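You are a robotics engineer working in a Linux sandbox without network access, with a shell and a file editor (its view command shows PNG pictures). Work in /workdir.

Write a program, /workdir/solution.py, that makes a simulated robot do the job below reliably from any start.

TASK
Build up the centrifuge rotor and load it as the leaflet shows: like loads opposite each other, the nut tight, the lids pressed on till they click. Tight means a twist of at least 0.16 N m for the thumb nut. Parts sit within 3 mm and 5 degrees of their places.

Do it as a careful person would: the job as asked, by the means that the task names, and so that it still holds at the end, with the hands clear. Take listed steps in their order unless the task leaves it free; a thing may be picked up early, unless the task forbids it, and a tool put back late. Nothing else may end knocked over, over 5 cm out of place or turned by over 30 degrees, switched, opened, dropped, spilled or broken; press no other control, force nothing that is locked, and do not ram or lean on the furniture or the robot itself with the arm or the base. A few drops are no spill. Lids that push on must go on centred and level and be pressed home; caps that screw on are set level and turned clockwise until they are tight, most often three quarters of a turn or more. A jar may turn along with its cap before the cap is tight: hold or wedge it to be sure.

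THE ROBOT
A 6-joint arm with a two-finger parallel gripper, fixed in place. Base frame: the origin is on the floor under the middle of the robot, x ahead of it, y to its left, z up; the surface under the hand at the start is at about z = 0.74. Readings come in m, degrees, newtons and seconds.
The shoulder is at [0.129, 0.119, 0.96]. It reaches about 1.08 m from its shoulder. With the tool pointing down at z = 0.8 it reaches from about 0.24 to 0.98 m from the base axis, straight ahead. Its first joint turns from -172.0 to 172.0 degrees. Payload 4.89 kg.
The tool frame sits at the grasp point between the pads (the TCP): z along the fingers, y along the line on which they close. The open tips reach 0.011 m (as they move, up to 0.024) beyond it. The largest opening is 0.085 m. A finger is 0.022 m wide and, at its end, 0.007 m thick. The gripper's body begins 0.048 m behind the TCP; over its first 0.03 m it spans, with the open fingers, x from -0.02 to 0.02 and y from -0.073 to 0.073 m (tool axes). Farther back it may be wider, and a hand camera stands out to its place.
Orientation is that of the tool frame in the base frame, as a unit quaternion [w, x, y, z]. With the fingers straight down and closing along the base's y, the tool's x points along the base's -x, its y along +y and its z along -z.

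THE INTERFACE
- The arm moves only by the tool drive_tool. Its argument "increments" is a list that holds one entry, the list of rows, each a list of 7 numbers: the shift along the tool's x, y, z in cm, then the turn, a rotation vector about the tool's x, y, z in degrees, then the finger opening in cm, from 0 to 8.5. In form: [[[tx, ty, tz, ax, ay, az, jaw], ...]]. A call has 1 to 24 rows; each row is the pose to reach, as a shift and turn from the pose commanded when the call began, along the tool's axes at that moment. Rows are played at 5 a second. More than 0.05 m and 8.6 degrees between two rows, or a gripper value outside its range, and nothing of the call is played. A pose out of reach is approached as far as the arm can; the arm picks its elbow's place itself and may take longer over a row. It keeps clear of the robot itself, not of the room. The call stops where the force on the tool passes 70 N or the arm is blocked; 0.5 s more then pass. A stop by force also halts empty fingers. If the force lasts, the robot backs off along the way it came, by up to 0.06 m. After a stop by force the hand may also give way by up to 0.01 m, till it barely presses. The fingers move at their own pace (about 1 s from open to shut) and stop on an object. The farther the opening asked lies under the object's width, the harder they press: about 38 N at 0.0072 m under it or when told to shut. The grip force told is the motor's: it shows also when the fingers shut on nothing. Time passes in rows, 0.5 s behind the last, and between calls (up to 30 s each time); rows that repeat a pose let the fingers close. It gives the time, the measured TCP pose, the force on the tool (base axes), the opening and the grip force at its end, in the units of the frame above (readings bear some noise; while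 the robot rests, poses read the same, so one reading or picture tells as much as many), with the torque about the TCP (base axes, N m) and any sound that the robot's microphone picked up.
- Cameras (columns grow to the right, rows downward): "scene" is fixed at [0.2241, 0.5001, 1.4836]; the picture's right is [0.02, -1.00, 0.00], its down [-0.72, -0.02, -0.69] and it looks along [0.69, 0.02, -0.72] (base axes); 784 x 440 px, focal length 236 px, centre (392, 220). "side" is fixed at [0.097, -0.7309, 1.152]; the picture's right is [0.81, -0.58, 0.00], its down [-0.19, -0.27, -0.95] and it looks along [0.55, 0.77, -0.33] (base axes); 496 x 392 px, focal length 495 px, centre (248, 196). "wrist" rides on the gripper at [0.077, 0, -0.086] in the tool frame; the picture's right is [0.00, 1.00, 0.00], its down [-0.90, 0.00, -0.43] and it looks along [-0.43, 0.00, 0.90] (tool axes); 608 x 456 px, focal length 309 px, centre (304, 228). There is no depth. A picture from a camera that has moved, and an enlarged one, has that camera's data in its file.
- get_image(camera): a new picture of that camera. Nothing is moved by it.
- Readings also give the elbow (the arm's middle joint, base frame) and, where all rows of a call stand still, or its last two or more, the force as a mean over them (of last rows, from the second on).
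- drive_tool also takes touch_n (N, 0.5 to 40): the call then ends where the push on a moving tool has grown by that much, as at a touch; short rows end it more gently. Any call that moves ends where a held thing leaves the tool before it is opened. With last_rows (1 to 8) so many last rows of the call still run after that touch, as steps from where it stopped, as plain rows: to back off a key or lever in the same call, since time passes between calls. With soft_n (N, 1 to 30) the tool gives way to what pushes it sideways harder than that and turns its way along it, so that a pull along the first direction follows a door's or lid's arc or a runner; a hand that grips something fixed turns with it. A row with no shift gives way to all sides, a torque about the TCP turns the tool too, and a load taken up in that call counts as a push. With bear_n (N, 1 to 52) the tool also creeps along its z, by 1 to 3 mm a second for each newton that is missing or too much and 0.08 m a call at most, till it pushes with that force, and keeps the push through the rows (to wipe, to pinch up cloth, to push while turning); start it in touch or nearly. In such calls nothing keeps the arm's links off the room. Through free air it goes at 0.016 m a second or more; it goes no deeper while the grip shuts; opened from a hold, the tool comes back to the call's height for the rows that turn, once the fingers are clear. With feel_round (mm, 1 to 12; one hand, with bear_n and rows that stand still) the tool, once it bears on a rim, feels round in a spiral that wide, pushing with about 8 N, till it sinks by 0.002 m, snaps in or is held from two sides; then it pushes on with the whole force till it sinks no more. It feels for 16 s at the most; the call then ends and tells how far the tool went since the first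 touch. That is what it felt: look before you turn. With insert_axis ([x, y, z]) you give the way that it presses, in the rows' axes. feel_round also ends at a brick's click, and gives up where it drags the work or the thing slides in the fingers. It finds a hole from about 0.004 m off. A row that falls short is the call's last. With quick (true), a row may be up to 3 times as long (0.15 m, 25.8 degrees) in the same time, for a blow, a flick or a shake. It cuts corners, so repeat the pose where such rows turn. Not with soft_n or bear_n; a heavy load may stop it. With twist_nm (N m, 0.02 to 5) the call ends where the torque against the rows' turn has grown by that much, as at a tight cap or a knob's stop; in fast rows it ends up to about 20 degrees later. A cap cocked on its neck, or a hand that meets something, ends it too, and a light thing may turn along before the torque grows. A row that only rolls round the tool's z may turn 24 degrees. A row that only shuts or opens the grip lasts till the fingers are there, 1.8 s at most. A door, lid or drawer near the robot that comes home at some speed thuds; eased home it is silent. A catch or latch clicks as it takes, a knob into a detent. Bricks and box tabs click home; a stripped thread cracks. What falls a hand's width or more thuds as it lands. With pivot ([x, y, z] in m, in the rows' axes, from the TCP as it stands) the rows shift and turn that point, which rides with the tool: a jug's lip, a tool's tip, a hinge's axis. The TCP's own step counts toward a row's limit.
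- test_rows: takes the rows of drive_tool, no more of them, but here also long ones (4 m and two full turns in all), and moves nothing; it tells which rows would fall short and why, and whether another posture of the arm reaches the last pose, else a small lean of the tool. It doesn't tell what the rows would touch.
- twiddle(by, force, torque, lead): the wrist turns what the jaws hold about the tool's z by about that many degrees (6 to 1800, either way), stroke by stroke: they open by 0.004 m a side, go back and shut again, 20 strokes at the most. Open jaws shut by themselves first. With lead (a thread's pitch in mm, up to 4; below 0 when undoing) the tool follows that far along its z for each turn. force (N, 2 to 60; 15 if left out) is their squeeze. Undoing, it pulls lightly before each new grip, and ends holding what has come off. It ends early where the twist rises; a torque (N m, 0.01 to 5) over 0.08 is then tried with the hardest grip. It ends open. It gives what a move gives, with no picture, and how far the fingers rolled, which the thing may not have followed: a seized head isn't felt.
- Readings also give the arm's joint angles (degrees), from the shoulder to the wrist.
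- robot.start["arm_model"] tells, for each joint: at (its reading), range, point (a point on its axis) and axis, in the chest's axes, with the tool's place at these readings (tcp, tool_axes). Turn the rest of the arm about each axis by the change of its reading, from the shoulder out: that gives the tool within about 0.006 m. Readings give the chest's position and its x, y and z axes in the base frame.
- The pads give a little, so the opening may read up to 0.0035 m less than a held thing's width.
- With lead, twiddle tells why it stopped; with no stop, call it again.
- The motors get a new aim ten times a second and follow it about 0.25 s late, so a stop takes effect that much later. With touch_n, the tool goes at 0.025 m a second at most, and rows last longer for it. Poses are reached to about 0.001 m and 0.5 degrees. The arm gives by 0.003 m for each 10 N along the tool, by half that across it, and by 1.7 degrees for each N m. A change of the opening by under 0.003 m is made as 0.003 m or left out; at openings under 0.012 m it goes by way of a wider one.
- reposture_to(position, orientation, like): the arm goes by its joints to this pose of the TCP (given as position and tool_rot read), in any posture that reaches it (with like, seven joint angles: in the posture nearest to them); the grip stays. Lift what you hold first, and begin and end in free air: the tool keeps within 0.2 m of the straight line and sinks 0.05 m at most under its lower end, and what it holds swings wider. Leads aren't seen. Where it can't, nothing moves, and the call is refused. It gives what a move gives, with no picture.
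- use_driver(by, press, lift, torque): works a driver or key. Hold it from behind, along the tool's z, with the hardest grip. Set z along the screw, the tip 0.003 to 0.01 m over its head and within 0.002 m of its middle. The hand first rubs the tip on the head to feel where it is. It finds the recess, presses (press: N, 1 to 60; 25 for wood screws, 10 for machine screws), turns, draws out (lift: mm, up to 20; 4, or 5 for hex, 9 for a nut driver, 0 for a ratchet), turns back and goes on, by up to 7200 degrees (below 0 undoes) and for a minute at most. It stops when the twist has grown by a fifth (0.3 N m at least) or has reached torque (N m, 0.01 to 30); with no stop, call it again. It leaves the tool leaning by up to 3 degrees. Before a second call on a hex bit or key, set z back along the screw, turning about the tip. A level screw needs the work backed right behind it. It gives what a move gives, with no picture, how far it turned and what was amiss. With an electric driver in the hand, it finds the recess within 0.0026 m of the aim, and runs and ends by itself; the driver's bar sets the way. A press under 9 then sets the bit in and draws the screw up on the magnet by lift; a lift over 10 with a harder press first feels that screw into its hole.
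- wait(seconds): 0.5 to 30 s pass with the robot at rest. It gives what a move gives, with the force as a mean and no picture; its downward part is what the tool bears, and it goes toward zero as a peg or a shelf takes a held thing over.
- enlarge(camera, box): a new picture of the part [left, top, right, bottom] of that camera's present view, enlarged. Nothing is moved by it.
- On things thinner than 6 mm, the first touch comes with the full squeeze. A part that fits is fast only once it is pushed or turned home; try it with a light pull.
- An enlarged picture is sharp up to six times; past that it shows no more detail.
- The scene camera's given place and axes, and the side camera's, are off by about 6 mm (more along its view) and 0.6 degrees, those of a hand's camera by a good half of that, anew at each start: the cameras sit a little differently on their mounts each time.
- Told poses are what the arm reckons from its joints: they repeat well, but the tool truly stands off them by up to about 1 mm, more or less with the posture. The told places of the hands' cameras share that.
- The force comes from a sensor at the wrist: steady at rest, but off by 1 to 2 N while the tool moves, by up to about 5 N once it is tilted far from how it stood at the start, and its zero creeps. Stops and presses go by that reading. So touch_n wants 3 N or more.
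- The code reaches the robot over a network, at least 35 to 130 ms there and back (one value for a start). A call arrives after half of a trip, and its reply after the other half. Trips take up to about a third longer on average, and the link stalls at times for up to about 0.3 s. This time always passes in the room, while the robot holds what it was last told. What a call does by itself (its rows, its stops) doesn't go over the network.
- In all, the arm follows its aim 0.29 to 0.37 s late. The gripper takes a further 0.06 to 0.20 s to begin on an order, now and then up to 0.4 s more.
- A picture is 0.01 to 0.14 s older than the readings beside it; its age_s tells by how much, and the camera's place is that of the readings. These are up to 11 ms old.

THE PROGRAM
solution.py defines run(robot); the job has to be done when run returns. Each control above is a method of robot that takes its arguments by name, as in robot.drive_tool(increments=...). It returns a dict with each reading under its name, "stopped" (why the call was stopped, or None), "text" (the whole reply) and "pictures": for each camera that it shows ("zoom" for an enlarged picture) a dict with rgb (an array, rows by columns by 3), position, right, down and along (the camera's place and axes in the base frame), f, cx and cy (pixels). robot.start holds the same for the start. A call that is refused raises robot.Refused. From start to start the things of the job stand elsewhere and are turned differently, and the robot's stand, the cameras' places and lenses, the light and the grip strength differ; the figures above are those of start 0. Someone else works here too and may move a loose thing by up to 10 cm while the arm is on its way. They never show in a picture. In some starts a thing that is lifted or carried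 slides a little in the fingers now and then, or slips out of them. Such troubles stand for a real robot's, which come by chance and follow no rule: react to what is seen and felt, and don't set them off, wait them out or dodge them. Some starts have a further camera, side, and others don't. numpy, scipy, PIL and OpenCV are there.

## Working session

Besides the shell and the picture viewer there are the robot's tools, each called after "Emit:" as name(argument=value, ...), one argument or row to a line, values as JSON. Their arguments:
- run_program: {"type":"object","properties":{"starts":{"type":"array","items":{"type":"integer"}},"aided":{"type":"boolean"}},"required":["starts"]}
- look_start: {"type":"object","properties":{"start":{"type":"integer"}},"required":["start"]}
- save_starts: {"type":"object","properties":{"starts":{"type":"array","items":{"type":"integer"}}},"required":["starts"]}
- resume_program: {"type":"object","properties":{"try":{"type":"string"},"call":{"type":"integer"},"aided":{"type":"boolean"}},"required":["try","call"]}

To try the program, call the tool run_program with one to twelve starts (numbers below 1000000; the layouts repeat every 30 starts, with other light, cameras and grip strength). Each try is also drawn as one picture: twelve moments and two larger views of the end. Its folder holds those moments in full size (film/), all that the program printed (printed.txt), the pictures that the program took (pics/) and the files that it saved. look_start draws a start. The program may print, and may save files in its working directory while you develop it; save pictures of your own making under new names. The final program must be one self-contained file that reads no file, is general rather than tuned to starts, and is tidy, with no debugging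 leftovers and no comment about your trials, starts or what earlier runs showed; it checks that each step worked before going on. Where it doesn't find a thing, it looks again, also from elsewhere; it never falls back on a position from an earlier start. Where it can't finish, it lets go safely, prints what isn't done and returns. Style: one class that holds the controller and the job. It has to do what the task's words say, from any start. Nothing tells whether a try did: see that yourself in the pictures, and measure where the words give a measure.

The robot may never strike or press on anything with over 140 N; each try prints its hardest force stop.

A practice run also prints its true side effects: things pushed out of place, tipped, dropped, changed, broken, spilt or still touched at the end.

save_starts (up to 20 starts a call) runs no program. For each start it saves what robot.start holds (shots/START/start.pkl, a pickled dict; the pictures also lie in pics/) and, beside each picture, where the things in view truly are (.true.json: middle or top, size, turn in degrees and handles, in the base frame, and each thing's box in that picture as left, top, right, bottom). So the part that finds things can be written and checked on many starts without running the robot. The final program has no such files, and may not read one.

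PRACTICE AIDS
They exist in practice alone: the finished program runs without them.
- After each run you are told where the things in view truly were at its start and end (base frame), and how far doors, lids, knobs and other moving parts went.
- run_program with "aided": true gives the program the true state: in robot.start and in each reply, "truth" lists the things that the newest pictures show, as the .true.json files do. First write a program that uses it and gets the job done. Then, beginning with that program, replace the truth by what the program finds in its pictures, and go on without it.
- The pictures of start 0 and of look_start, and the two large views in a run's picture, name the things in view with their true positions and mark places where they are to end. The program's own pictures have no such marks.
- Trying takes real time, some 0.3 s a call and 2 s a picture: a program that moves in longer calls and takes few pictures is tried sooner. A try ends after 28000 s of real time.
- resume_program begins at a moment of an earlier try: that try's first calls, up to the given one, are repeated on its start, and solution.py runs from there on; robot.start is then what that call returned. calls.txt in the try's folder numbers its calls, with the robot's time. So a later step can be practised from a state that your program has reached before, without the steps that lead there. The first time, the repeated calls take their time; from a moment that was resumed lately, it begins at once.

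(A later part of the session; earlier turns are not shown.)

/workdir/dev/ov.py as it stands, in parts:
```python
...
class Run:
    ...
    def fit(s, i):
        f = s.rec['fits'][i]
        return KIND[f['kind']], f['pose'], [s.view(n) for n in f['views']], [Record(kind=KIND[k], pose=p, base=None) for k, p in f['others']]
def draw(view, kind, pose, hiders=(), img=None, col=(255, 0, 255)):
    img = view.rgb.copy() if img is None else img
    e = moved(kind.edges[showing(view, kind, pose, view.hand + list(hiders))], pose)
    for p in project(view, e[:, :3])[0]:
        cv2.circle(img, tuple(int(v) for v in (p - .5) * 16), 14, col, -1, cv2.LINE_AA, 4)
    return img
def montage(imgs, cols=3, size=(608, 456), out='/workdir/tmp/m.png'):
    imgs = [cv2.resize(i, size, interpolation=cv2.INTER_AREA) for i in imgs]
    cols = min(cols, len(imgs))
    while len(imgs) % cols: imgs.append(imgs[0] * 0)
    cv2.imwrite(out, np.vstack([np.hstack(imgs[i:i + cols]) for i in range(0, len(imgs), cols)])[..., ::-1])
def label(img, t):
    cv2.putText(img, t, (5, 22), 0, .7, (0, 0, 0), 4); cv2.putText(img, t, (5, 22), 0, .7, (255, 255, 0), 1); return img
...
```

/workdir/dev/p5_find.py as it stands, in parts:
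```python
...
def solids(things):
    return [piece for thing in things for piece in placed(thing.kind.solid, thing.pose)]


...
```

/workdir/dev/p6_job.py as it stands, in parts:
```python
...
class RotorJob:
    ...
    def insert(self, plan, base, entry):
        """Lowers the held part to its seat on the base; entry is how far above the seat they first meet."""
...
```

```bash
cd /workdir && sed -n 1,300p dev/p6_job.py
```

```text
# ---------------------------------------------------------------- the job

CRUISE = TABLE + 0.145                     # nothing of the hand or its load travels lower
SIGHT = turn('y', -11)[:3, 2]              # the middle of what the fingers leave free in the picture
ROOM_LOW, ROOM_CELL, ROOM_SIZE = np.array([-0.2, -1.1, TABLE]), 0.01, (160, 220, 60)
AS_LYING = spread(5, 5, 0.7, 1, 1, 10)
AS_HELD = spread(2, 0.5, 2, 0.6, 3, 0.6)
AS_FITTED = spread(2, 2, 0.4, 0.5, 0.5, 2)


class RotorJob:
    """Builds up and loads the rotor. A step that goes wrong raises RuntimeError and is tried anew."""

    def __init__(self, robot):
        self.robot = robot
        self.arm = measure_arm(robot.start)
        self.held, self.things = None, []
        self.note(robot.start)
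        self.aim, self.jaw = self.tool, WIDEST
        self.first = robot.start['pictures']['wrist']
        self.mount = self.told_mount = inverse(self.tool) @ camera_pose(self.first)
        self.cast = np.ones(3)
        self.room = np.ones(ROOM_SIZE)
        self.ground = self.mishap = None

    # ------------------------------------------------------------ moving

    def note(self, reply):
        w, x, y, z = reply['tool_rot']
        self.tool = shift(*reply['position'])
        self.tool[:3, :3] = Rotation.from_quat([x, y, z, w]).as_matrix()
        self.width, self.reply = reply['grip_width'], reply
        if self.held:
            self.held.pose = self.tool @ self.held.grip
        return reply

    def rows(self, poses):
        sixes = [as_six(inverse(self.aim) @ pose) for pose in poses]
        return [[np.r_[100 * six[:3], np.degrees(six[3:]), 100 * self.jaw].tolist() for six in sixes]]

    def drive(self, poses, **stops):
        """Plays the poses; tells whether one of the stops that were asked for ended the move."""
        for first in range(0, len(poses), 21):
            chunk = poses[first:first + 21]
            reply = self.note(self.robot.drive_tool(increments=self.rows(chunk), **stops))
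            astray = rows_between(self.tool, chunk[-1], 0.016) > 0.25
            self.aim = self.tool if reply['stopped'] or astray else chunk[-1]
            if self.held and self.width < self.held.width - 4 * MM:
                self.forget(self.held)
                self.held, self.mishap = None, self.held.pose[:3, 3]
                raise RuntimeError('the part slipped out of the fingers')
            if reply['stopped'] and stops:
                return True
            if reply['stopped'] or any(key.startswith('out of reach') for key in reply):
                raise RuntimeError('the arm did not get there')
        return False

    def close_in(self, goal, touch, step=0.004):
        """Moves the tool from where it truly stands to the goal, but stops at a touch."""
        goal = goal @ inverse(self.tool) @ self.aim
        step = max(step, rows_between(self.aim, goal, 1e-3) * 1e-3 / 20)
        return self.drive(line(self.aim, goal, step), touch_n=touch)

    def set_jaw(self, opening):
        self.jaw = min(opening, WIDEST)
        self.drive([self.aim] * 2)

    def outline(self):
        """Points on the hand and on what it holds, in the tool frame."""
        points = hand_points(round(self.width / MM))
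        return np.vstack([points, skin(self.held.kind, self.held.grip)]) if self.held else points

    def raised(self, tool, outline):
        return shift(z=max(0, CRUISE - carry(tool, outline)[:, 2].min())) @ tool

    def free_room(self, points):
        """How far the nearest of the points is from whatever stands about that is no part."""
        return ndimage.map_coordinates(self.room, ((points - ROOM_LOW) / ROOM_CELL).T, order=1, mode='nearest').min()

    def headroom(self, tool, outline):
        """The room left around hand and forearm at this pose; None where the arm can't take it."""
        angles = joints_for(self.arm, tool)
        if angles is None or (np.abs(angles - self.arm.limits.mean(1)) > np.ptp(self.arm.limits, axis=1) / 2).any():
            return None
        chain = posture(self.arm, angles)[1]
        links = np.vstack([np.linspace(a, b, n) for a, b, n in zip(chain, chain[1:], (9, 4, 3))])
        return min(self.free_room(carry(tool, outline)), self.free_room(links) - 0.06,
                   links[:, 2].min() - 0.06 - TABLE, gap(links, hulls(self.others()), 0.16) - 0.06)

    def route(self, start, goal):
        """Poses from one raised pose to another that keep clear of tall things."""
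        outline, best = self.outline()[::3], (-np.inf, None)
        for radius, rise in itertools.product((2.0, 0.6, 0.45), (0, 0.04, 0.1, 0.17)):
            stops = [start, goal]
            if (radius, rise) != (2.0, 0):
                outward = [(pose[:3, 3] - self.arm.foot) * [1, 1, 0] for pose in stops]
                stops[1:1] = [shift(*rise * UP - unit(out) * max(0, np.linalg.norm(out) - radius)) @ pose
                              for pose, out in zip(stops, outward)]
            if any(self.headroom(pose, outline) is None for pose in stops[1:]):
                continue
            way = [pose for a, b in zip(stops, stops[1:]) for pose in arc(self.arm, a, b) + [b]]
            room = min(min(self.headroom(pose, outline) or 0, carry(pose, outline)[:, 2].min() - CRUISE + 0.04)
                       for pose in way)
            if room > best[0] + 0.003:
                best = room, way
            if room > 0.03:
                break
        if best[0] < 0.005:
            raise RuntimeError('there is no free way for the arm')
        return best[1]

    def rise(self):
        """The poses that lift the hand straight up to where it may travel."""
        return line(self.aim, self.raised(self.aim, self.outline()))

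    def travel(self, goal):
        """Goes up and over to the goal, which lies high enough."""
        way = self.rise()
        self.drive(way + way[-1:] * (len(way) > 1) + self.route(way[-1], goal))

    def playable(self, poses):
        """Whether the robot itself finds nothing against passing through these poses."""
        way, last = [], self.aim
        for pose in poses:
            steps = arc(self.arm, last, pose)
            way += steps[::-len(steps) // 3][::-1]
            last = pose
        try:
            return 'would fall short' not in self.robot.test_rows(increments=self.rows(way))
        except self.robot.Refused:
            return True

    # ------------------------------------------------------------ looking

    def picture(self, points=None):
        """A picture of the hand camera, enlarged around the points if some are given."""
        if points is None:
            shot = self.robot.get_image(camera='wrist')['pictures']['wrist']
        else:
            size = np.array(self.first['rgb'].shape[1::-1])
            lens = Record(pose=self.tool @ self.mount, f=self.first['f'], centre=size / 2)
            pixels = np.clip(project(lens, points)[0], 0, size)
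            half = size / 2 * np.clip((1.15 * np.ptp(pixels, axis=0) / size).max() + 0.05, 1 / 6, 1)
            middle = np.clip((pixels.min(0) + pixels.max(0)) / 2, half, size - half)
            box = np.r_[middle - half, middle + half].round().astype(int).tolist()
            shot = self.robot.enlarge(camera='wrist', box=box)['pictures']['zoom']
        tool = camera_pose(shot) @ inverse(self.told_mount)
        tool[:3, 3] = self.tool[:3, 3]
        self.tool = tool
        if self.held:
            self.held.pose = tool @ self.held.grip
        return Record(rgb=shot['rgb'], f=shot['f'], centre=np.array([shot['cx'], shot['cy']]), tool=tool,
                      pose=tool @ self.mount, hand=placed(hand_blocks(self.width)[:-3], tool), made={},
                      white=self.cast * max(np.percentile(shot['rgb'][::4, ::4].mean(2), 92), 30))

    def close_up(self, thing):
        return self.picture(skin(thing.kind, thing.pose))

    def others(self, thing=None):
        """The things that stand about, but for this one."""
        return [other for other in self.things if other is not thing and other is not self.held]

    def hiders(self, thing):
        return solids(other for other in self.things if other is not thing)

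    def forget(self, thing):
        self.things = [other for other in self.things if other is not thing]

    def facing(self, point, yaw, lean, distance):
        """The tool pose that puts a point in the middle of the free part of the picture."""
        tool = hand_at(0, 0, 0, heading(point - self.arm.foot) + yaw, lean)
        tool[:3, 3] = point - tool[:3, :3] @ (self.mount[:3, 3] + distance * SIGHT)
        return tool

    def look_at(self, point, yaw, distance):
        """Brings the camera over a point, turned by about yaw from looking outward."""
        outline = self.outline()
        options = itertools.product((0, -30, 30, -60, 60, -90, 90), (5, -15, -35), (0, 0.06, 0.14))
        for more_yaw, lean, farther in sorted(options, key=lambda o: abs(o[0]) - 1.5 * o[1] + 300 * o[2]):
            tool = self.raised(self.facing(point, yaw + more_yaw, lean, distance + farther), outline)
            if self.strain(tool, outline) < 4 + lean_of(tool) / 15 and self.playable([tool]):
                return self.travel(tool)
        raise RuntimeError('there is no place to look from')

    def sweep(self):
        """Pairs of pictures over all that the arm can reach: from above, then facing outward."""
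        views, spots = [], []
        sign = np.sign(-self.tool[1, 3] + 0.08)
        for azimuths, yaw, lean, radius in [(np.linspace(-56, 70, 8), -90, 11, 0.58),
                                            (np.linspace(62, -48, 6), 0, -14, 0.92)]:
            for azimuth in azimuths[::int(sign) or 1]:
                point = self.arm.foot * [1, 1, 0] + turn('z', azimuth)[:3, 0] * radius + TABLE * UP
                spots.append(self.facing(point, yaw, lean, 0.49 / np.cos(np.radians(11 - lean))))
        self.drive(line(self.aim, shift(z=max(0, TABLE + 0.38 - self.aim[2, 3])) @ self.aim))
        for k, spot in enumerate(spots):
            for side in (-0.025, 0.025):
                self.drive(arc(self.arm, self.aim, spot @ shift(y=side)) + [spot @ shift(y=side)])
                views.append(self.picture())
        pixels = np.vstack([view.rgb[::4, ::4].reshape(-1, 3) for view in views])
        white = np.median(pixels[pixels.min(1) >= 0.75 * np.percentile(pixels.min(1), 95)], axis=0)
        self.cast = white / white.mean()
        for view in views:
            view.white = self.cast * view.white.mean()
        return views

    def map_room(self, points):
        """Keeps the distance to whatever the points show, taken as solid down to the table."""
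        cells = np.round((points - ROOM_LOW) / ROOM_CELL).astype(int)
        cells, counts = np.unique(cells[((cells >= 0) & (cells < ROOM_SIZE)).all(1)], axis=0, return_counts=True)
        heights = np.zeros(ROOM_SIZE[:2], int)
        np.maximum.at(heights, tuple(cells[counts > 3, :2].T), cells[counts > 3, 2])
        labels = ndimage.label(ndimage.binary_dilation(heights, np.ones((3, 3))))[0]
        heights[np.bincount(labels.ravel(), heights.ravel() > 0)[labels] < 14] = 0
        solid = (np.arange(ROOM_SIZE[2]) <= heights[..., None]) & (heights[..., None] > 0)
        self.room = ndimage.distance_transform_edt(~solid) * ROOM_CELL if solid.any() else np.ones(ROOM_SIZE)

    def missing(self, kind):
        return kind.count - sum(thing.kind is kind for thing in self.things)

    def identify(self, views, low, high, kinds, any_rest):
        """Adds the missing things of these kinds that the views show between the two corners."""
        patch = Record(views=views, low=np.array(low), maps={},
                       size=tuple(int(n) for n in (np.array(high) - low) / CELL))
        for kind in filter(self.missing, kinds):
            found, hiders = [], self.hiders(None)
            for rest in kind.rests if any_rest else kind.rests[kind is LID:][:1]:
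                rest = shift(z=0.005) @ rest if kind is TUBE and rest[2, 2] > 0.9 else rest
                free = (guess for guess in guesses(patch, kind, rest) if not clashes(kind, guess[1], self.things)
                        and self.free_room(skin(kind, guess[1])) > 0.005)
                for score, pose in itertools.islice(free, 2 * self.missing(kind) + 2):
                    pose = fit(kind, pose, views, hiders, reaches=(4, 3, 2, 1.5))
                    found.append((score + support(kind, pose, views, hiders)[0], pose))
            for score, pose in sorted(found, key=lambda entry: -entry[0]):
                if score > 0.6 and self.missing(kind) and not clashes(kind, pose, self.things):
                    self.things.append(Record(kind=kind, pose=pose, base=None))

    def survey(self, first=False):
        """Finds the loose things and what else stands about; the first time, also the camera's true place."""
        corners = (-0.1, -0.95), (1.3, 1.05)
        self.things = [thing for thing in self.things if thing.base]
        views = self.sweep()
        points = np.vstack([raised_points(one, other) for one, other in zip(views[::2], views[1::2])])
        self.map_room(points[points[:, 2] > CRUISE])
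        views = [view for view in views if (view.rgb.min(2) > 0.6 * view.white.min()).mean() > 0.1]
        if first:
            self.identify(views, *corners, [BLUE, YELLOW, BOTTLE, TUBE], False)
            self.calibrate(views)
            points = np.vstack([raised_points(one, other) for one, other in zip(views[::2], views[1::2])
                                if rows_between(one.tool, other.tool) < 1.3])
            self.things = []
        for any_rest in (False, True):
            self.identify(views, *corners, KINDS, any_rest)
        for thing in self.things:
            for pose, half in placed(thing.kind.hull, thing.pose):
                points = points[(np.abs(carry(inverse(pose), points)) > half + 0.022).any(1)]
        self.map_room(points)
        if first:
            self.ground = cv2.convexHull(np.float32([thing.pose[:2, 3] for thing in self.things]))

    def calibrate(self, views):
        """Finds the hand camera's true place by looking at the coloured parts from all round."""
        marks = list(self.things)
        if len(marks) < 3:
            raise RuntimeError('too few parts are in view')
        places = np.array([mark.pose[:3, 3] for mark in marks])
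        crowd = np.exp(-dot(places - places[:, None], places - places[:, None]) / 0.12 ** 2).sum(1)
        middle = places[crowd.argmax()] + 0.06 * UP
        near = []
        for yaw in (-135, -45, 45, 135):
            self.look_at(middle, yaw, 0.24)
            near.append(self.picture())
        for _ in range(2):
            self.mount, error = camera_mount(self.mount, views + near, marks, marks)
            for view in views + near:
                view.pose = view.tool @ self.mount
            for mark in marks:
                mark.pose = fit(mark.kind, mark.pose, views, self.hiders(mark))
        if error > 0.002:
            raise RuntimeError('the pictures do not agree with each other')

    def search(self, point):
        """Looks around a point, from three sides, for whatever is missing."""
        views = []
        for yaw in (-90, 0, 90):
            self.look_at(np.r_[point[:2], TABLE + 0.03], yaw, 0.36)
            views.append(self.picture())
        for thing in self.others():
            if not thing.base and self.confirm(thing, views, ON_TABLE) < 0.25:
                self.forget(thing)
        self.identify(views, point[:2] - 0.27, point[:2] + 0.27, KINDS, True)

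    def confirm(self, thing, views, prior):
        """Refines a thing's pose, and tells how well the views bear it out (1 if they don't show the place)."""
        hiders = self.hiders(thing)
        views = [view for view in views if len(showing(view, thing.kind, thing.pose, view.hand + hiders))
                 > 0.07 * len(thing.kind.edges)]
        if not views:
            return 1.0
```

```bash
cd /workdir && sed -n 300,580p dev/p6_job.py; cat dev/trace.py dev/ov.py dev/lg.sh
```

```text
            return 1.0
        pose = fit(thing.kind, thing.pose, views, hiders, prior)
        score = support(thing.kind, pose, views, hiders)[0]
        if score > 0.33:
            thing.pose = pose
        return score

    def measure_grip(self, view):
        """Finds how the held part sits in the fingers, where it may have slid."""
        part, hiders = self.held, self.hiders(self.held)
        frame = view.tool @ shift(z=tip_reach(self.width) - 0.008)
        fall = -frame[2, :3]
        results = []
        for slide, swing in [(0, 0), *itertools.product((0, 0.005, 0.01), (-8, 0, 8))][:]:
            start = frame @ shift(*slide * fall) @ turn('y', swing) @ inverse(frame) @ part.pose
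            pose = fit(part.kind, start, [view], hiders, AS_HELD, frame, (3, 2, 1.2, 0.8, 0.6))
            results.append((support(part.kind, pose, [view], hiders)[0] + 0.03 * (not results), pose))
        score, part.pose = max(results, key=lambda result: result[0])
        part.grip = inverse(view.tool) @ part.pose
        return score > 0.3

    # ------------------------------------------------------------ planning

    def strain(self, tool, outline, part=None):
        """What speaks against a tool pose: lean, joints near their ends, little room. Infinite if it can't be."""
        room = self.headroom(tool, outline)
        if room is None or room < 0.006:
            return np.inf
        angles, points = joints_for(self.arm, tool), carry(tool, outline)
        slack = (np.ptp(self.arm.limits, axis=1) / 2 - np.abs(angles - self.arm.limits.mean(1))).min()
        firm = [thing for thing in self.others(part) if thing.base or thing.kind.name in ("stand", "rack")]
        loose = gap(points, hulls(thing for thing in self.others(part) if not any(thing is f for f in firm)), 0.012)
        tight = min(points[:, 2].min() - TABLE - MM, gap(points, hulls(firm), 0.005))
        if slack < 8 or not 20 < angles[4] < 160 or loose < 0.002 or tight < 0.3 * MM:
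            return np.inf
        return (lean_of(tool) / 15 + max(0, 25 - slack) / 8 + (angles[5] / 200) ** 2
                + max(0, 0.035 - room) / 0.006 + (0.012 - loose) / 0.003 + (1 - tight / 0.005) ** 2)

    def stance(self, part, poses, hold, openings, lean):
        """The best of the poses for the part to be taken up or left in, with this hold."""
        best = Record(cost=np.inf)
        closed = hand_points(hold.width)
        loaded = np.vstack([closed, skin(part.kind, inverse(hold.tool))])
        for pose, (rank, opening) in itertools.product(poses, enumerate(openings)):
            tool = pose @ hold.tool
            if lean_of(tool) > lean or abs(tool[2, 1]) > 0.2 or lean_of(tool) / 15 + rank >= best.cost:
                continue
            opened, away = hand_points(opening), tool @ shift(z=-0.055)
            cost = 0
            for stop, outline in [(tool, np.vstack([closed, opened])), (self.raised(tool, loaded), loaded),
                                  (self.raised(away, opened), opened), (away, opened),
                                  (tool @ shift(z=-0.025), opened), (shift(z=0.04) @ tool, closed)]:
                cost = max(cost, rank + self.strain(stop, outline, part))
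                if cost >= best.cost:
                    break
            else:
                best = Record(cost=cost, pose=pose, tool=tool, opening=opening * MM,
                              high=self.raised(tool, loaded))
        return best

    def plan(self, parts, goals, lean, openings):
        """The best hold in which one of the parts can be taken up and left in one of the goal poses."""
        kind, options = parts[0].kind, []
        spins = [turn('z', a) for a in range(0, 360, kind.period or 30)]
        for part, hold in itertools.product(parts, holds_for(kind.name)):
            poses = [part.pose @ spin for spin in spins]
            leans = [min(lean_of(pose @ hold.tool) for pose in side) for side in (poses, goals[:48])]
            if leans[0] < 65 and leans[1] < lean:
                options.append((hold.cost + sum(leans) / 15, part, hold, poses))
        plans, ends = [], {}
        for bound, part, hold, poses in sorted(options, key=lambda option: option[0]):
            while plans and plans[0].cost < bound + 0.6:
                best = plans.pop(0)
                if self.playable([best.take.high, best.take.tool, best.take.high, best.leave.high, best.leave.tool]):
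                    return best
            if id(hold) not in ends:
                ends[id(hold)] = self.stance(part, goals, hold, [hold.width + extra for extra in openings], lean)
            if ends[id(hold)].cost < np.inf:
                take = self.stance(part, poses, hold, hold.openings, 65)
                if take.cost < np.inf:
                    plans.append(Record(cost=hold.cost + take.cost + ends[id(hold)].cost,
                                        part=part, hold=hold, take=take, leave=ends[id(hold)]))
                    plans.sort(key=lambda entry: entry.cost)
        return next((best for best in plans if self.playable(
            [best.take.high, best.take.tool, best.take.high, best.leave.high, best.leave.tool])), None)

    def free_spots(self, part):
        """A few places on the table with room all round, the handiest first."""
        spots, blocks = [], hulls(self.others(part))
        for x, y in itertools.product(np.arange(0.1, 1.0, 0.03), np.arange(-0.8, 0.8, 0.03)):
            radius = np.hypot(x - self.arm.foot[0], y)
            if 0.35 < radius < 0.75 and cv2.pointPolygonTest(self.ground, (x, y), True) > 0.02:
                column = np.array([[x, y, TABLE + z] for z in (0.01, 0.06, 0.15)])
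                room = min(gap(column, blocks, 0.2), self.free_room(column) - 0.04) - part.kind.radius
                if room > 0.025:
                    spots.append((np.hypot(*column[0, :2] - part.pose[:2, 3]) + abs(radius - 0.55)
                                  + 5 * max(0, 0.08 - room), x, y))
        chosen = []
        for _, x, y in sorted(spots):
            if len(chosen) < 3 and all(np.hypot(x - u, y - v) > 0.1 for u, v in chosen):
                chosen.append((x, y))
        return chosen

    def plan_relay(self, parts):
        """A plan to set one of the parts down so that it is easier to take: upright, or else with its top to the robot."""
        kind = parts[0].kind
        for rest in kind.rests[kind is TUBE:2]:
            for part in sorted(parts, key=lambda thing: np.linalg.norm(thing.pose[:2, 3] - self.tool[:2, 3])):
                goals = [shift(x, y, TABLE) @ turn('z', heading([x, y]) + yaw) @ rest @ turn('z', spin)
                         for x, y in self.free_spots(part)
                         for yaw, spin in ([(a, 0) for a in range(0, 360, 30)] if rest[2, 2] > 0.9 else
                                           itertools.product((-90, -60, -120), (0, 180)))]
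                plan = goals and self.plan([part], goals, 62, (14, 8))
                if plan:
                    return plan
        return None

    # ------------------------------------------------------------ handling

    def take(self, plan):
        part, hold = plan.part, plan.hold
        part.pose, self.jaw = plan.take.pose, plan.take.opening
        away = plan.take.tool @ shift(z=-0.055)
        self.travel(self.raised(away, hand_points(round(self.jaw / MM))))
        view, middle = self.picture(), part.pose[:3, 3]
        near = [thing for thing in self.others() if not thing.base and np.linalg.norm(thing.pose[:3, 3] - middle) < 0.14]
        self.mishap = middle
        if min(self.confirm(thing, [view], ON_TABLE) for thing in near) < 0.18:
            raise RuntimeError('things are not where they were')
        away = part.pose @ hold.tool @ shift(z=-0.055)
        self.drive(line(self.aim, away, 0.025) + [away])
        if self.confirm(part, [self.close_up(part)], AS_LYING) < 0.36:
            raise RuntimeError('the part is not where it was')
        goal = part.pose @ hold.tool
        self.close_in(goal @ shift(z=-0.045), 5)
        if self.close_in(goal, 5) and rows_between(self.tool, goal, 1) > 0.003:
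            self.drive(line(self.aim, away))
            raise RuntimeError('the fingers met something')
        self.set_jaw((hold.width - 10) * MM)
        if abs(self.width - hold.width * MM) > 3 * MM:
            self.set_jaw(plan.take.opening)
            self.drive(line(self.aim, away))
            raise RuntimeError('the fingers did not get the part')
        part.grip, part.width, self.held = inverse(hold.tool), self.width, part
        part.origin, self.mishap = plan.take, None
        self.drive(line(self.aim, shift(z=0.04) @ self.aim, 0.015))

    def let_go(self, opening):
        part, self.held = self.held, None
        part.pose = self.tool @ part.grip
        self.set_jaw(opening)
        away = self.aim @ shift(z=-0.055)
        self.drive(line(self.aim, away, 0.015) + [away])

    def set_down(self, stance):
        part, goal = self.held, stance.pose
        self.travel(self.raised(goal @ inverse(part.grip), self.outline()))
        self.measure_grip(self.close_up(part))
        tool = goal @ inverse(part.grip)
        self.drive(line(self.aim, shift(z=0.05) @ tool, 0.03))
        self.close_in(shift(z=0.006) @ tool, 5)
        self.close_in(shift(z=-0.005) @ tool, 4, 0.0015)
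        self.let_go(stance.opening)
        part.pose = shift(*part.pose[:2, 3] - goal[:2, 3]) @ goal
        if self.confirm(part, [self.close_up(part)], AS_LYING) < 0.36:
            self.mishap = goal[:3, 3]

    def insert(self, plan, base, entry):
        """Lowers the held part to its seat on the base; entry is how far above the seat they first meet."""
        part = self.held

        def goal(height):
            return shift(z=height) @ level(base.pose) @ plan.seat @ inverse(part.grip)

        high = self.raised(goal(entry + 0.02), self.outline())
        aside = shift(*-0.04 * unit(high[:3, 0] * [1, 1, 0])) @ high
        self.travel(aside if self.strain(aside, self.outline()) < plan.leave.cost + 3 else high)
        if self.confirm(base, [self.close_up(base)], AS_FITTED) < 0.36:
            self.mishap = base.pose[:3, 3]
            raise RuntimeError('the %s is not where it was' % base.kind.name)
        self.measure_grip(self.close_up(part))
        high = self.raised(goal(entry + 0.02), self.outline())
        self.drive(line(self.aim, high))
        for attempt in range(5):
            self.close_in(goal(entry + 0.008), 6, 0.005)
            self.drive([self.aim])
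            self.measure_grip(self.close_up(part))
            offset = shift(*(attempt > 1) * MM * turn('z', 120 * attempt)[:3, 0])
            self.close_in(offset @ goal(entry + 0.003), 6)
            self.close_in(offset @ goal(0.004), 8)
            self.close_in(offset @ goal(-0.004), 6, 0.0015)
            left = self.tool[2, 3] - goal(0)[2, 3]
            if left < 0.003:
                return
            self.drive(line(self.aim, shift(z=entry + 0.014 - left) @ self.aim, 0.015))
        raise RuntimeError('the %s does not go in' % part.kind.name)

    def press_home(self):
        for force in (28, 38):
            self.close_in(shift(z=-0.02) @ self.tool, force, 0.0015)
            if self.reply.get('heard'):
                return True
        return False

    def put(self, kind, base, seat, entry, lean=47):
        """Puts a part of this kind on its seat (a pose in the base's frame) and gives it."""
        for _ in range(12):
            try:
                if self.held:
                    self.set_down(self.held.origin)
                if self.mishap is not None:
                    self.search(self.mishap)
                    self.mishap = None
                if not self.loose(kind):
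                    self.survey()
                if not self.loose(kind):
                    break
                goals = [level(base.pose) @ seat @ turn('z', a) for a in range(0, 360, kind.period or 30)]
                plan = self.plan(self.loose(kind), goals, lean, (8, 4))
                if not plan:
                    plan = self.plan_relay(self.loose(kind))
                    if not plan:
                        break
                    self.take(plan)
                    self.set_down(plan.leave)
                    continue
                part, plan.seat = plan.part, inverse(level(base.pose)) @ plan.leave.pose
                self.take(plan)
                self.insert(plan, base, entry)
                clicked = kind is not LID or self.press_home()
                self.let_go(plan.leave.opening)
                part.pose = level(base.pose) @ plan.seat
                if self.confirm(part, [self.close_up(part)], AS_FITTED) > 0.36 and clicked:
                    part.base = base
                    return part
            except RuntimeError as trouble:
                print('trying again:', trouble)
        raise RuntimeError('a %s is not in place' % kind.name)

    def loose(self, kind):
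        return [thing for thing in self.things if thing.kind is kind and not thing.base]

    def tighten(self, nut, rotor):
        top = rotor.pose[:3, 3] + 0.036 * UP
        yaw = heading(top - self.arm.foot)
        tool = hand_at(*top[:2], nut.pose[2, 3] + 0.005 + tip_reach(0.03), yaw)
        self.jaw = 0.042
        self.travel(self.raised(tool, self.outline()))
        self.drive(line(self.aim, shift(z=0.02) @ tool))
        self.close_in(tool, 5)
        for _ in range(5):
            reply = self.note(self.robot.twiddle(by=1800, force=15, torque=0.3, lead=1.5))
            self.aim, self.jaw = self.tool, self.width
            if 'torque' in (reply['stopped'] or ''):
                break
        self.set_jaw(0.042)
        away = self.aim @ shift(z=-0.055)
        self.drive(line(self.aim, away, 0.015) + [away])
        nut.pose = shift(*top)
        self.confirm(nut, [self.close_up(nut)], spread(1, 1, 3, 0.5, 0.5, 1))

    def work(self):
        self.survey(first=True)
        stand = self.loose(STAND)[0]
        rotor = self.put(ROTOR, stand, shift(z=0.046), 0.049)
        self.tighten(self.put(NUT, rotor, shift(z=0.045), 0.004), rotor)
        buckets = [self.put(BUCKET, rotor, turn('z', a) @ shift(0, 0.0661, -0.0343), 0.057, 17)
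                   for a in (0, 180, 90, 270)]
        adapters = [self.put(kind, bucket, shift(z=0.0036), 0.063, 17)
                    for kind, bucket in zip((BLUE, BLUE, YELLOW, YELLOW), buckets)]
        for adapter, x in itertools.product(adapters[:2], (-0.0125, 0.0125)):
            self.put(TUBE, adapter, shift(x, 0, 0.0059), 0.067)
        for adapter in adapters[2:]:
            self.put(BOTTLE, adapter, shift(z=0.0059), 0.067)
        for bucket in buckets:
            self.put(LID, bucket, shift(z=0.0597), 0.017, 17)
        self.drive(self.rise())


def run(robot):
    RotorJob(robot).work()


# ================================================================ DEV HARNESS
import pickle, time, traceback, os
_T0 = time.time(); _LOG = open('log.txt', 'w', buffering=1); _REC = dict(replies=[], fits=[], views=[]); _DEPTH = [0]; _NPIC = [0]; _NCALL = [0]
def _say(*a): print('%4d %4d' % (time.time() - _T0, _NCALL[0]), ' ' * _DEPTH[0], *a, file=_LOG)
def _p(T): return '[%.1f %.1f %.1f|%.1f t%.1f]' % (*(T[:3, 3] * 1e3 - [0, 0, 740]), heading(T[:, 0]), np.degrees(np.arccos(min(1, abs(T[2, 2])))))
def _d(A, B):
    six = as_six(inverse(A) @ B); return '(%.1f %.1f %.1f|%.1f %.1f %.1f)' % (*six[:3] * 1e3, *np.degrees(six[3:]))
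class _Robot:
    def __init__(s, r): s.r = r; s.start = r.start; s.Refused = r.Refused
    def __getattr__(s, name):
        def call(**kw):
            _NCALL[0] += 1
            try: r = getattr(s.r, name)(**kw)
            except s.Refused as e:
                _say('REFUSED', name, str(e)[:200]); _REC['replies'].append((name, kw, 'refused')); raise
            if name in ('get_image', 'enlarge'): _NPIC[0] += 1
            _REC['replies'].append((name, kw, {k: ({c: {a: b for a, b in p.items() if a != 'rgb'} for c, p in v.items()} if k == 'pictures' else v) for k, v in r.items()}))
            extra = {k: v for k, v in r.items() if k in ('heard', 'would fall short', 'fingers rolled') or k.startswith('out of')}
            if name in ('drive_tool', 'twiddle') and (r['stopped'] or extra or len(kw) > 1):
                _say('.', name, {k: v for k, v in kw.items() if k != 'increments'}, 'z %.1f' % (r['position'][2] * 1e3 - 740), r['force'], r['wrist_torque'], r['grip_width'], (r['stopped'] or '')[:_STOPLEN], extra or '')
            elif extra: _say('.', name, str(extra)[:150])
            return r
        return call
_STOPLEN = 70
def _trace(name, before=None, after=None):
    f = getattr(RotorJob, name)
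    def g(self, *a, **k):
        pre = before(self, *a, **k) if before else None
        if isinstance(pre, str): _say(name, pre)
        _DEPTH[0] += 1
        try: r = f(self, *a, **k)
        except RuntimeError as e:
            if not getattr(e, 'said', 0): _say('!!', name, e); e.said = 1
            raise
        finally: _DEPTH[0] -= 1
        if after:
            t = after(self, r, pre, *a, **k)
            if t: _say(name, '->', t)
        return r
    setattr(RotorJob, name, g)
_support = support; _LAST = []
def support(kind, pose, views, others):
    r = _support(kind, pose, views, others); _LAST.append((kind.name, r, pose, [v.n for v in views])); del _LAST[:-400]; return r
def _pic(self, r, pre, *a):
    r.n = _NPIC[0] - 1; _REC['views'].append(dict(n=r.n, tool=r.tool, f=r.f, centre=r.centre, width=self.width, white=r.white, mount=self.mount, call=_NCALL[0], held=self.held and self.held.kind.name))
def _keep(self, tag, thing, views):
    _REC['fits'].append(dict(tag=tag, call=_NCALL[0], kind=thing.kind.name, pose=thing.pose, views=[v.n for v in views], others=[(t.kind.name, t.pose) for t in self.things if t is not thing]))
def _confirm(self, r, pre, thing, views, prior):
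    if not _LAST: return prior is not ON_TABLE and '%s UNSEEN' % thing.kind.name
    _keep(self, 'confirm', thing, views)
    if prior is not ON_TABLE or r < .45: return '%s q%.2f n%d %s %s #%d' % (thing.kind.name, *_LAST[-1][1], _p(_LAST[-1][2]), _d(pre[0], _LAST[-1][2]), len(_REC['fits']) - 1)
def _grip(self, r, pre, view):
    _keep(self, 'grip', self.held, [view]); A = pre[0]; B = self.held.grip; c = np.array([0, 0, tip_reach(self.width) - .008]); M = shift(*-c) @ B @ inverse(A) @ shift(*c)
    return 'q0 %.2f best %.2f %s foot %s #%d' % (_LAST[0][1][0], max(x[1][0] for x in _LAST), _d(np.eye(4), M), ((B[:3, 3] - A[:3, 3]) * 1e3).round(1), len(_REC['fits']) - 1)
def _things(self, *a, **k): return ' '.join('%s%s' % (t.kind.name[:3], _p(t.pose)) for t in self.things if not t.base) + ' missing ' + str([k.name for k in KINDS if self.missing(k)])
_trace('picture', None, _pic)
_trace('confirm', lambda s, t, v, p: (_LAST.clear(), [t.pose])[1], _confirm)
_trace('measure_grip', lambda s, v: (_LAST.clear(), [s.held.grip])[1], _grip)
_trace('survey', lambda s, **k: '', _things)
_trace('search', lambda s, p: str(p.round(3)), _things)
_trace('calibrate', None, lambda s, *a: '%s %s' % ((s.mount[:3, 3] * 1e3).round(2), _d(s.told_mount, s.mount)))
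_trace('put', lambda s, k, *a: '======== ' + k.name + ' clock %s' % s.reply['clock'], lambda s, r, pre, k, base, seat, *a: 'seat err ' + _d(base.pose @ seat @ turn('z', 0 if not k.period else k.period * round(heading((inverse(base.pose @ seat) @ r.pose)[:, 0]) / k.period)), r.pose))
_trace('plan', None, lambda s, r, *a: 'none' if not r else 'cost %.1f (hold %.1f w%d take %.1f o%d lean %d leave %.1f o%d lean %d) %s' % (r.cost, r.hold.cost, r.hold.width, r.take.cost, r.take.opening * 1e3, lean_of(r.take.tool), r.leave.cost, r.leave.opening * 1e3, lean_of(r.leave.tool), _p(r.part.pose)))
_trace('take', None, lambda s, *a: 'width %.1f' % (s.width * 1e3))
_trace('close_in', None, lambda s, r, pre, goal, *a: 'err %s' % ((s.tool[:3, 3] - goal[:3, 3]) * 1e3).round(1))
for _n in ('insert', 'set_down', 'tighten', 'travel', 'look_at'): _trace(_n)
_run = run
_print = print
def print(*a, **k):
    if 'file' in k or not str(a[0]).startswith('trying'): _print(*a, **k)
def run(robot):
    _say('cpus', os.cpu_count(), 'workdir', os.path.exists('/workdir/dev'), os.getcwd())
    try: _run(_Robot(robot))
    except Exception: _say(traceback.format_exc()); print(traceback.format_exc()[-100:])
    finally:
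        import resource; _say('END cpu %.0f rss %d MB' % (time.process_time(), resource.getrusage(0).ru_maxrss / 1024))
        _REC['start'] = robot.start; pickle.dump(_REC, open('rec.pkl', 'wb'))
"""ov.py RUN fit# ... : overlay montage of recorded fits -> tmp/m.png"""
import sys, pickle, glob, cv2, numpy as np
sys.path.insert(0, '/workdir/tmp')
from clean import *
KIND = {k.name: k for k in KINDS}
class Run:
    def __init__(s, name):
        s.dir = glob.glob('/workdir/runs/%s' % name)[0]
        s.rec = pickle.load(open(s.dir + '/rec.pkl', 'rb'))
        s.files = [f for f in sorted(glob.glob(s.dir + '/pics/*.png'), key=lambda f: int(f.split('/')[-1].split('_')[0])) if not f.split('/')[-1].startswith('000_')]
        s.meta = {v['n']: v for v in s.rec['views']}
        s.mount = s.rec['views'][-1]['mount']
    def view(s, n):
        m = s.meta[n]; rgb = cv2.imread(s.files[n])[..., ::-1].copy()
        return Record(n=n, rgb=rgb, f=m['f'], centre=m['centre'], tool=m['tool'], pose=m['tool'] @ s.mount, width=m['width'],
                      hand=placed(hand_blocks(m['width'])[:-3], m['tool']), made={}, white=m['white'])
    def fit(s, i):
        f = s.rec['fits'][i]
        return KIND[f['kind']], f['pose'], [s.view(n) for n in f['views']], [Record(kind=KIND[k], pose=p, base=None) for k, p in f['others']]
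def draw(view, kind, pose, hiders=(), img=None, col=(255, 0, 255)):
    img = view.rgb.copy() if img is None else img
    e = moved(kind.edges[showing(view, kind, pose, view.hand + list(hiders))], pose)
    for p in project(view, e[:, :3])[0]:
        cv2.circle(img, tuple(int(v) for v in (p - .5) * 16), 14, col, -1, cv2.LINE_AA, 4)
    return img
def montage(imgs, cols=3, size=(608, 456), out='/workdir/tmp/m.png'):
    imgs = [cv2.resize(i, size, interpolation=cv2.INTER_AREA) for i in imgs]
    cols = min(cols, len(imgs))
    while len(imgs) % cols: imgs.append(imgs[0] * 0)
    cv2.imwrite(out, np.vstack([np.hstack(imgs[i:i + cols]) for i in range(0, len(imgs), cols)])[..., ::-1])
def label(img, t):
    cv2.putText(img, t, (5, 22), 0, .7, (0, 0, 0), 4); cv2.putText(img, t, (5, 22), 0, .7, (255, 255, 0), 1); return img
if __name__ == '__main__':
    r = Run(sys.argv[1]); imgs = []
    for a in sys.argv[2:]:
        if a[0] == 'v':
            imgs.append(label(r.view(int(a[1:])).rgb, a)); continue
        kind, pose, views, others = r.fit(int(a))
        for v in views[:3]: imgs.append(label(draw(v, kind, pose, solids(others)), '#%s v%d' % (a, v.n)))
    montage(imgs, 2 if len(imgs) == 4 else 3)
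#!/bin/sh
# lg.sh RUN fromcall tocall
awk -v a=$2 -v b=$3 '$2>=a && $2<=b' /workdir/runs/$1/log.txt | grep -v "close_in -> " | grep -v "\. drive_tool.*[0-9]  $" | sed 's/: the force on the tool.*//; s/drive_tool //; s/measure_grip/grip/' | cut -c6-${4:-170}
```

```bash
cd /workdir && mkdir -p old && cp dev/p*_*.py dev/trace.py old/ && cat tmp/t7.py && grep -n "bottle" runs/013_start27/log.txt runs/013_start3/log.txt | cut -c1-200 | head -30 && grep -n "grip ->" runs/013_start27/log.txt | tail -22 | cut -c1-170
```

```text
import sys; sys.path.insert(0,'dev')
from ov import *
r=Run('012_start2')
def vial(body,cap,sh,h,b,b0):
    a=np.radians([0,22.5,45,67.5,90])
    edges=[loft([ring(0,body-b0),ring(b0,body),ring(sh,body)],spacing=4,skip=[2],painted=False),
           loft([ring(sh,cap)]+[ring(h-b+b*np.sin(t),cap-b+b*np.cos(t)) for t in a])]
    return make_kind('tube',4,'red',0,edges,disc(cap,(sh,h-1))+disc(body,(1,sh)),disc(cap,(0,h)))
data=[]
for i,z in ((74,4.4),(92,4.4),(101,4.4),(108,4.4),(96,20.8),(105,20.8),(76,None),(94,None),(103,None),(110,None)):
    k,pose,views,others=r.fit(i)
    if z: pose=shift(*pose[:2,3],TABLE+z*MM)
    data.append((pose,views[0],solids(others),z))
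def cost(p,show=False):
    k=vial(*p); c=0
    for pose,v,oth,z in data:
        if z: q=fit(k,pose,[v],oth,spread(5,5,.2,1,1,1),reaches=(3,2,1.2,.8,.5))
        else: q=fit(k,pose,[v],oth,AS_HELD,v.tool@shift(z=.016),(2,1.2,.8,.6,.5))
        f=misfit(v,k,q,.5*MM,oth); m=np.exp(-(f.gap/.00012)**2)*(f.met>.2)
        c-=m.mean()
        if show: print(z,'%.2f'%m.mean(),support(k,q,[v],oth),(q[:3,3]*1e3).round(1), (as_six(inverse(v.tool)@q)[:3]*1e3).round(1), (inverse(v.tool)@q)[:3,2].round(3))
    return c
p=np.array([7.8,9.2,87,101,1.0,1.0]); best=cost(p,1)
for st in (.4,.2,.1):
  for rep in range(2):
    for j in (0,1,2,4,5):
        for s in (-1,1):
            while 1:
                q=p.copy(); q[j]+=s*st*(.5 if j<2 else 1)
                if q[4]<.1 or q[5]<.1: break
                c=cost(q)
                if c<best-1e-4: p,best=q,c
                else: break
    print(p,best)
cost(p,1)
runs/013_start27/log.txt:323:1101  402  put ======== bottle clock 772.7
runs/013_start27/log.txt:325:1110  407    confirm -> bottle q0.53 n103 [605.9 -80.1 0.2|67.3 t0.7] (0.4 -1.1 0.2|-0.7 -0.0 11.4) #88
runs/013_start27/log.txt:351:1179  431   confirm -> bottle UNSEEN
runs/013_start27/log.txt:353:1179  431  put ======== bottle clock 812.1
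runs/013_start27/log.txt:355:1187  436    confirm -> bottle q0.59 n100 [861.2 -291.8 -0.2|45.6 t0.8] (-0.4 -1.0 -0.2|-0.7 0.5 0.0) #94
runs/013_start27/log.txt:408:1285  479    !! insert the bottle does not go in
runs/013_start27/log.txt:414:1310  487    confirm -> bottle q0.66 n100 [861.3 -291.2 -0.3|57.4 t0.5] (0.2 -0.0 -0.3|-0.5 0.1 -4.0) #103
runs/013_start27/log.txt:416:1321  492    confirm -> bottle q0.72 n100 [860.6 -293.1 -0.4|10.1 t1.5] (-0.3 -1.5 -0.1|-1.0 0.2 3.2) #105
runs/013_start27/log.txt:469:1425  537   confirm -> bottle UNSEEN
runs/013_start3/log.txt:333:1134  409  put ======== bottle clock 782.0
runs/013_start3/log.txt:335:1144  414    confirm -> bottle q0.51 n100 [587.7 -26.5 0.2|86.2 t1.2] (-0.5 -1.3 0.2|-1.0 0.5 1.9) #90
runs/013_start3/log.txt:388:1245  457    !! insert the bottle does not go in
runs/013_start3/log.txt:394:1263  465    confirm -> bottle q0.08 n103 [588.1 -27.4 0.0|58.4 t1.1] (-0.5 -1.3 0.0|-0.9 0.6 -4.3) #99
runs/013_start3/log.txt:398:1284  477    confirm -> bottle q0.11 n100 [587.5 -27.2 -0.0|68.1 t0.0] (-0.6 -0.6 -0.0|-0.0 -0.0 5.4) #107
runs/013_start3/log.txt:403:1304  489    confirm -> bottle q0.08 n100 [587.0 -26.5 -0.0|58.1 t0.0] (-0.2 0.1 -0.0|0.0 -0.0 -4.6) #115
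runs/013_start3/log.txt:408:1322  501    confirm -> bottle q0.08 n103 [588.7 -26.2 -0.0|119.7 t0.0] (0.8 -1.3 -0.0|-0.0 -0.0 57.0) #123
runs/013_start3/log.txt:413:1341  513    confirm -> bottle q0.08 n104 [587.7 -26.5 -0.0|38.2 t0.0] (0.2 -0.5 -0.0|0.0 0.0 -24.5) #131
runs/013_start3/log.txt:418:1359  525    confirm -> bottle q0.07 n104 [587.1 -26.5 -0.0|37.4 t0.0] (-0.1 -0.0 -0.0|0.0 0.0 -25.2) #139
runs/013_start3/log.txt:423:1378  537    confirm -> bottle q0.07 n103 [587.6 -26.7 -0.0|70.1 t0.0] (-0.1 -0.5 -0.0|-0.0 -0.0 7.4) #147
runs/013_start3/log.txt:428:1395  549    confirm -> bottle q0.06 n100 [587.6 -26.0 -0.0|64.9 t0.0] (0.5 -0.2 -0.0|-0.0 -0.0 2.2) #155
runs/013_start3/log.txt:433:1414  561    confirm -> bottle q0.07 n103 [587.6 -26.6 -0.0|76.0 t0.0] (-0.0 -0.4 -0.0|-0.0 -0.0 13.4) #163
runs/013_start3/log.txt:438:1434  573    confirm -> bottle q0.07 n100 [588.3 -26.6 -0.0|61.3 t0.0] (0.4 -1.1 -0.0|0.0 -0.0 -1.4) #171
runs/013_start3/log.txt:443:1455  585    confirm -> bottle q0.08 n104 [588.5 -26.5 -0.0|78.7 t0.0] (0.5 -1.3 -0.0|-0.0 -0.0 16.1) #179
runs/013_start3/log.txt:448:1475  597    confirm -> bottle q0.08 n103 [587.5 -26.8 -0.0|73.4 t0.0] (-0.2 -0.5 -0.0|-0.0 -0.0 10.8) #187
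runs/013_start3/log.txt:450:1475  597   !! put a bottle is not in place
runs/013_start3/log.txt:466:RuntimeError: a bottle is not in place
272: 955  352    measure_grip -> q0 0.56 best 0.58 (0.1 0.0 -0.1|0.0 -0.8 0.0) foot [-1.3 -0.   0. ] #78
290:1009  370    measure_grip -> q0 0.52 best 0.53 (-0.1 -0.1 0.3|-0.1 -0.6 0.0) foot [-1.1  0.1  0.3] #81
293:1019  374    measure_grip -> q0 0.60 best 0.60 (0.0 -0.0 -0.0|0.0 0.0 -0.0) foot [ 0.1 -0.  -0. ] #82
311:1068  392    measure_grip -> q0 0.56 best 0.58 (0.2 -0.0 0.5|0.0 -0.2 0.0) foot [-0.2 -0.   0.5] #85
314:1079  396    measure_grip -> q0 0.62 best 0.65 (-0.0 -0.0 0.0|0.0 0.1 0.0) foot [ 0.1 -0.   0. ] #86
332:1129  414    measure_grip -> q0 0.40 best 0.47 (0.3 -0.0 -0.4|-0.5 6.8 0.0) foot [11.1  0.8 -1.1] #90
335:1139  418    measure_grip -> q0 0.63 best 0.63 (-0.1 0.0 0.1|-0.1 1.7 0.0) foot [ 2.6  0.2 -0.2] #91
344:1157  425    measure_grip -> q0 0.50 best 0.60 (-0.5 -0.0 0.7|1.2 -8.4 -0.1) foot [-13.7  -2.    1.7] #92
362:1205  443    measure_grip -> q0 0.29 best 0.53 (-0.1 -0.0 -0.4|0.4 6.9 -0.0) foot [10.9 -0.7 -1. ] #96
365:1213  447    measure_grip -> q0 0.50 best 0.50 (-0.0 0.1 0.0|0.0 -1.6 0.0) foot [-2.5  0.   0.3] #97
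374:1228  454    measure_grip -> q0 0.55 best 0.55 (-0.1 -0.0 0.2|-0.1 -0.2 0.0) foot [-0.4  0.1  0.2] #98
383:1243  461    measure_grip -> q0 0.53 best 0.53 (-0.0 0.0 0.0|-0.0 -0.9 0.0) foot [-1.4  0.1  0.1] #99
392:1259  468    measure_grip -> q0 0.51 best 0.51 (-0.2 0.0 0.2|-0.2 -0.9 0.0) foot [-1.6  0.3  0.3] #100
401:1274  475    measure_grip -> q0 0.58 best 0.58 (0.0 -0.0 -0.0|0.1 1.1 -0.0) foot [ 1.8 -0.1 -0.2] #101
409:1292  481    measure_grip -> q0 0.48 best 0.48 (-0.3 -0.0 0.4|-0.4 -4.4 0.0) foot [-7.3  0.6  0.7] #102
423:1343  499    measure_grip -> q0 0.47 best 0.54 (0.6 -0.1 -0.6|0.2 7.3 -0.0) foot [12.3 -0.4 -1.4] #107
426:1353  503    measure_grip -> q0 0.48 best 0.48 (-0.2 0.0 0.3|-0.0 -1.7 0.0) foot [-2.8  0.1  0.6] #108
435:1366  510    measure_grip -> q0 0.48 best 0.48 (-0.0 0.0 -0.0|0.0 -0.7 0.0) foot [-1.2  0.   0.1] #109
444:1380  517    measure_grip -> q0 0.53 best 0.53 (-0.1 -0.0 0.2|-0.2 -0.2 0.0) foot [-0.4  0.2  0.2] #110
453:1392  524    measure_grip -> q0 0.59 best 0.59 (-0.1 0.0 0.1|-0.0 -0.4 0.0) foot [-0.8  0.1  0.2] #111
462:1406  531    measure_grip -> q0 0.63 best 0.63 (-0.1 0.0 0.2|-0.2 -0.9 -0.0) foot [-1.6  0.3  0.3] #112
480:1461  550    measure_grip -> q0 0.21 best 0.27 (5.1 -0.1 7.9|0.1 7.6 -0.1) foot [ 8.4 -0.2  4.1] #116
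```

```bash
cd /workdir && python - <<'E'
import sys; sys.path.insert(0,'dev')
from ov import *
r=Run('013_start27'); r3=Run('013_start3')
imgs=[]
for run,i in ((r,88),(r,91),(r,94),(r,97),(r3,99),(r,116)):
    k,pose,views,others=run.fit(i)
    imgs.append(label(draw(views[0],k,pose,solids(others)),'#%d'%i))
montage(imgs,3,(560,420))
E
```

```text
(no output)
```

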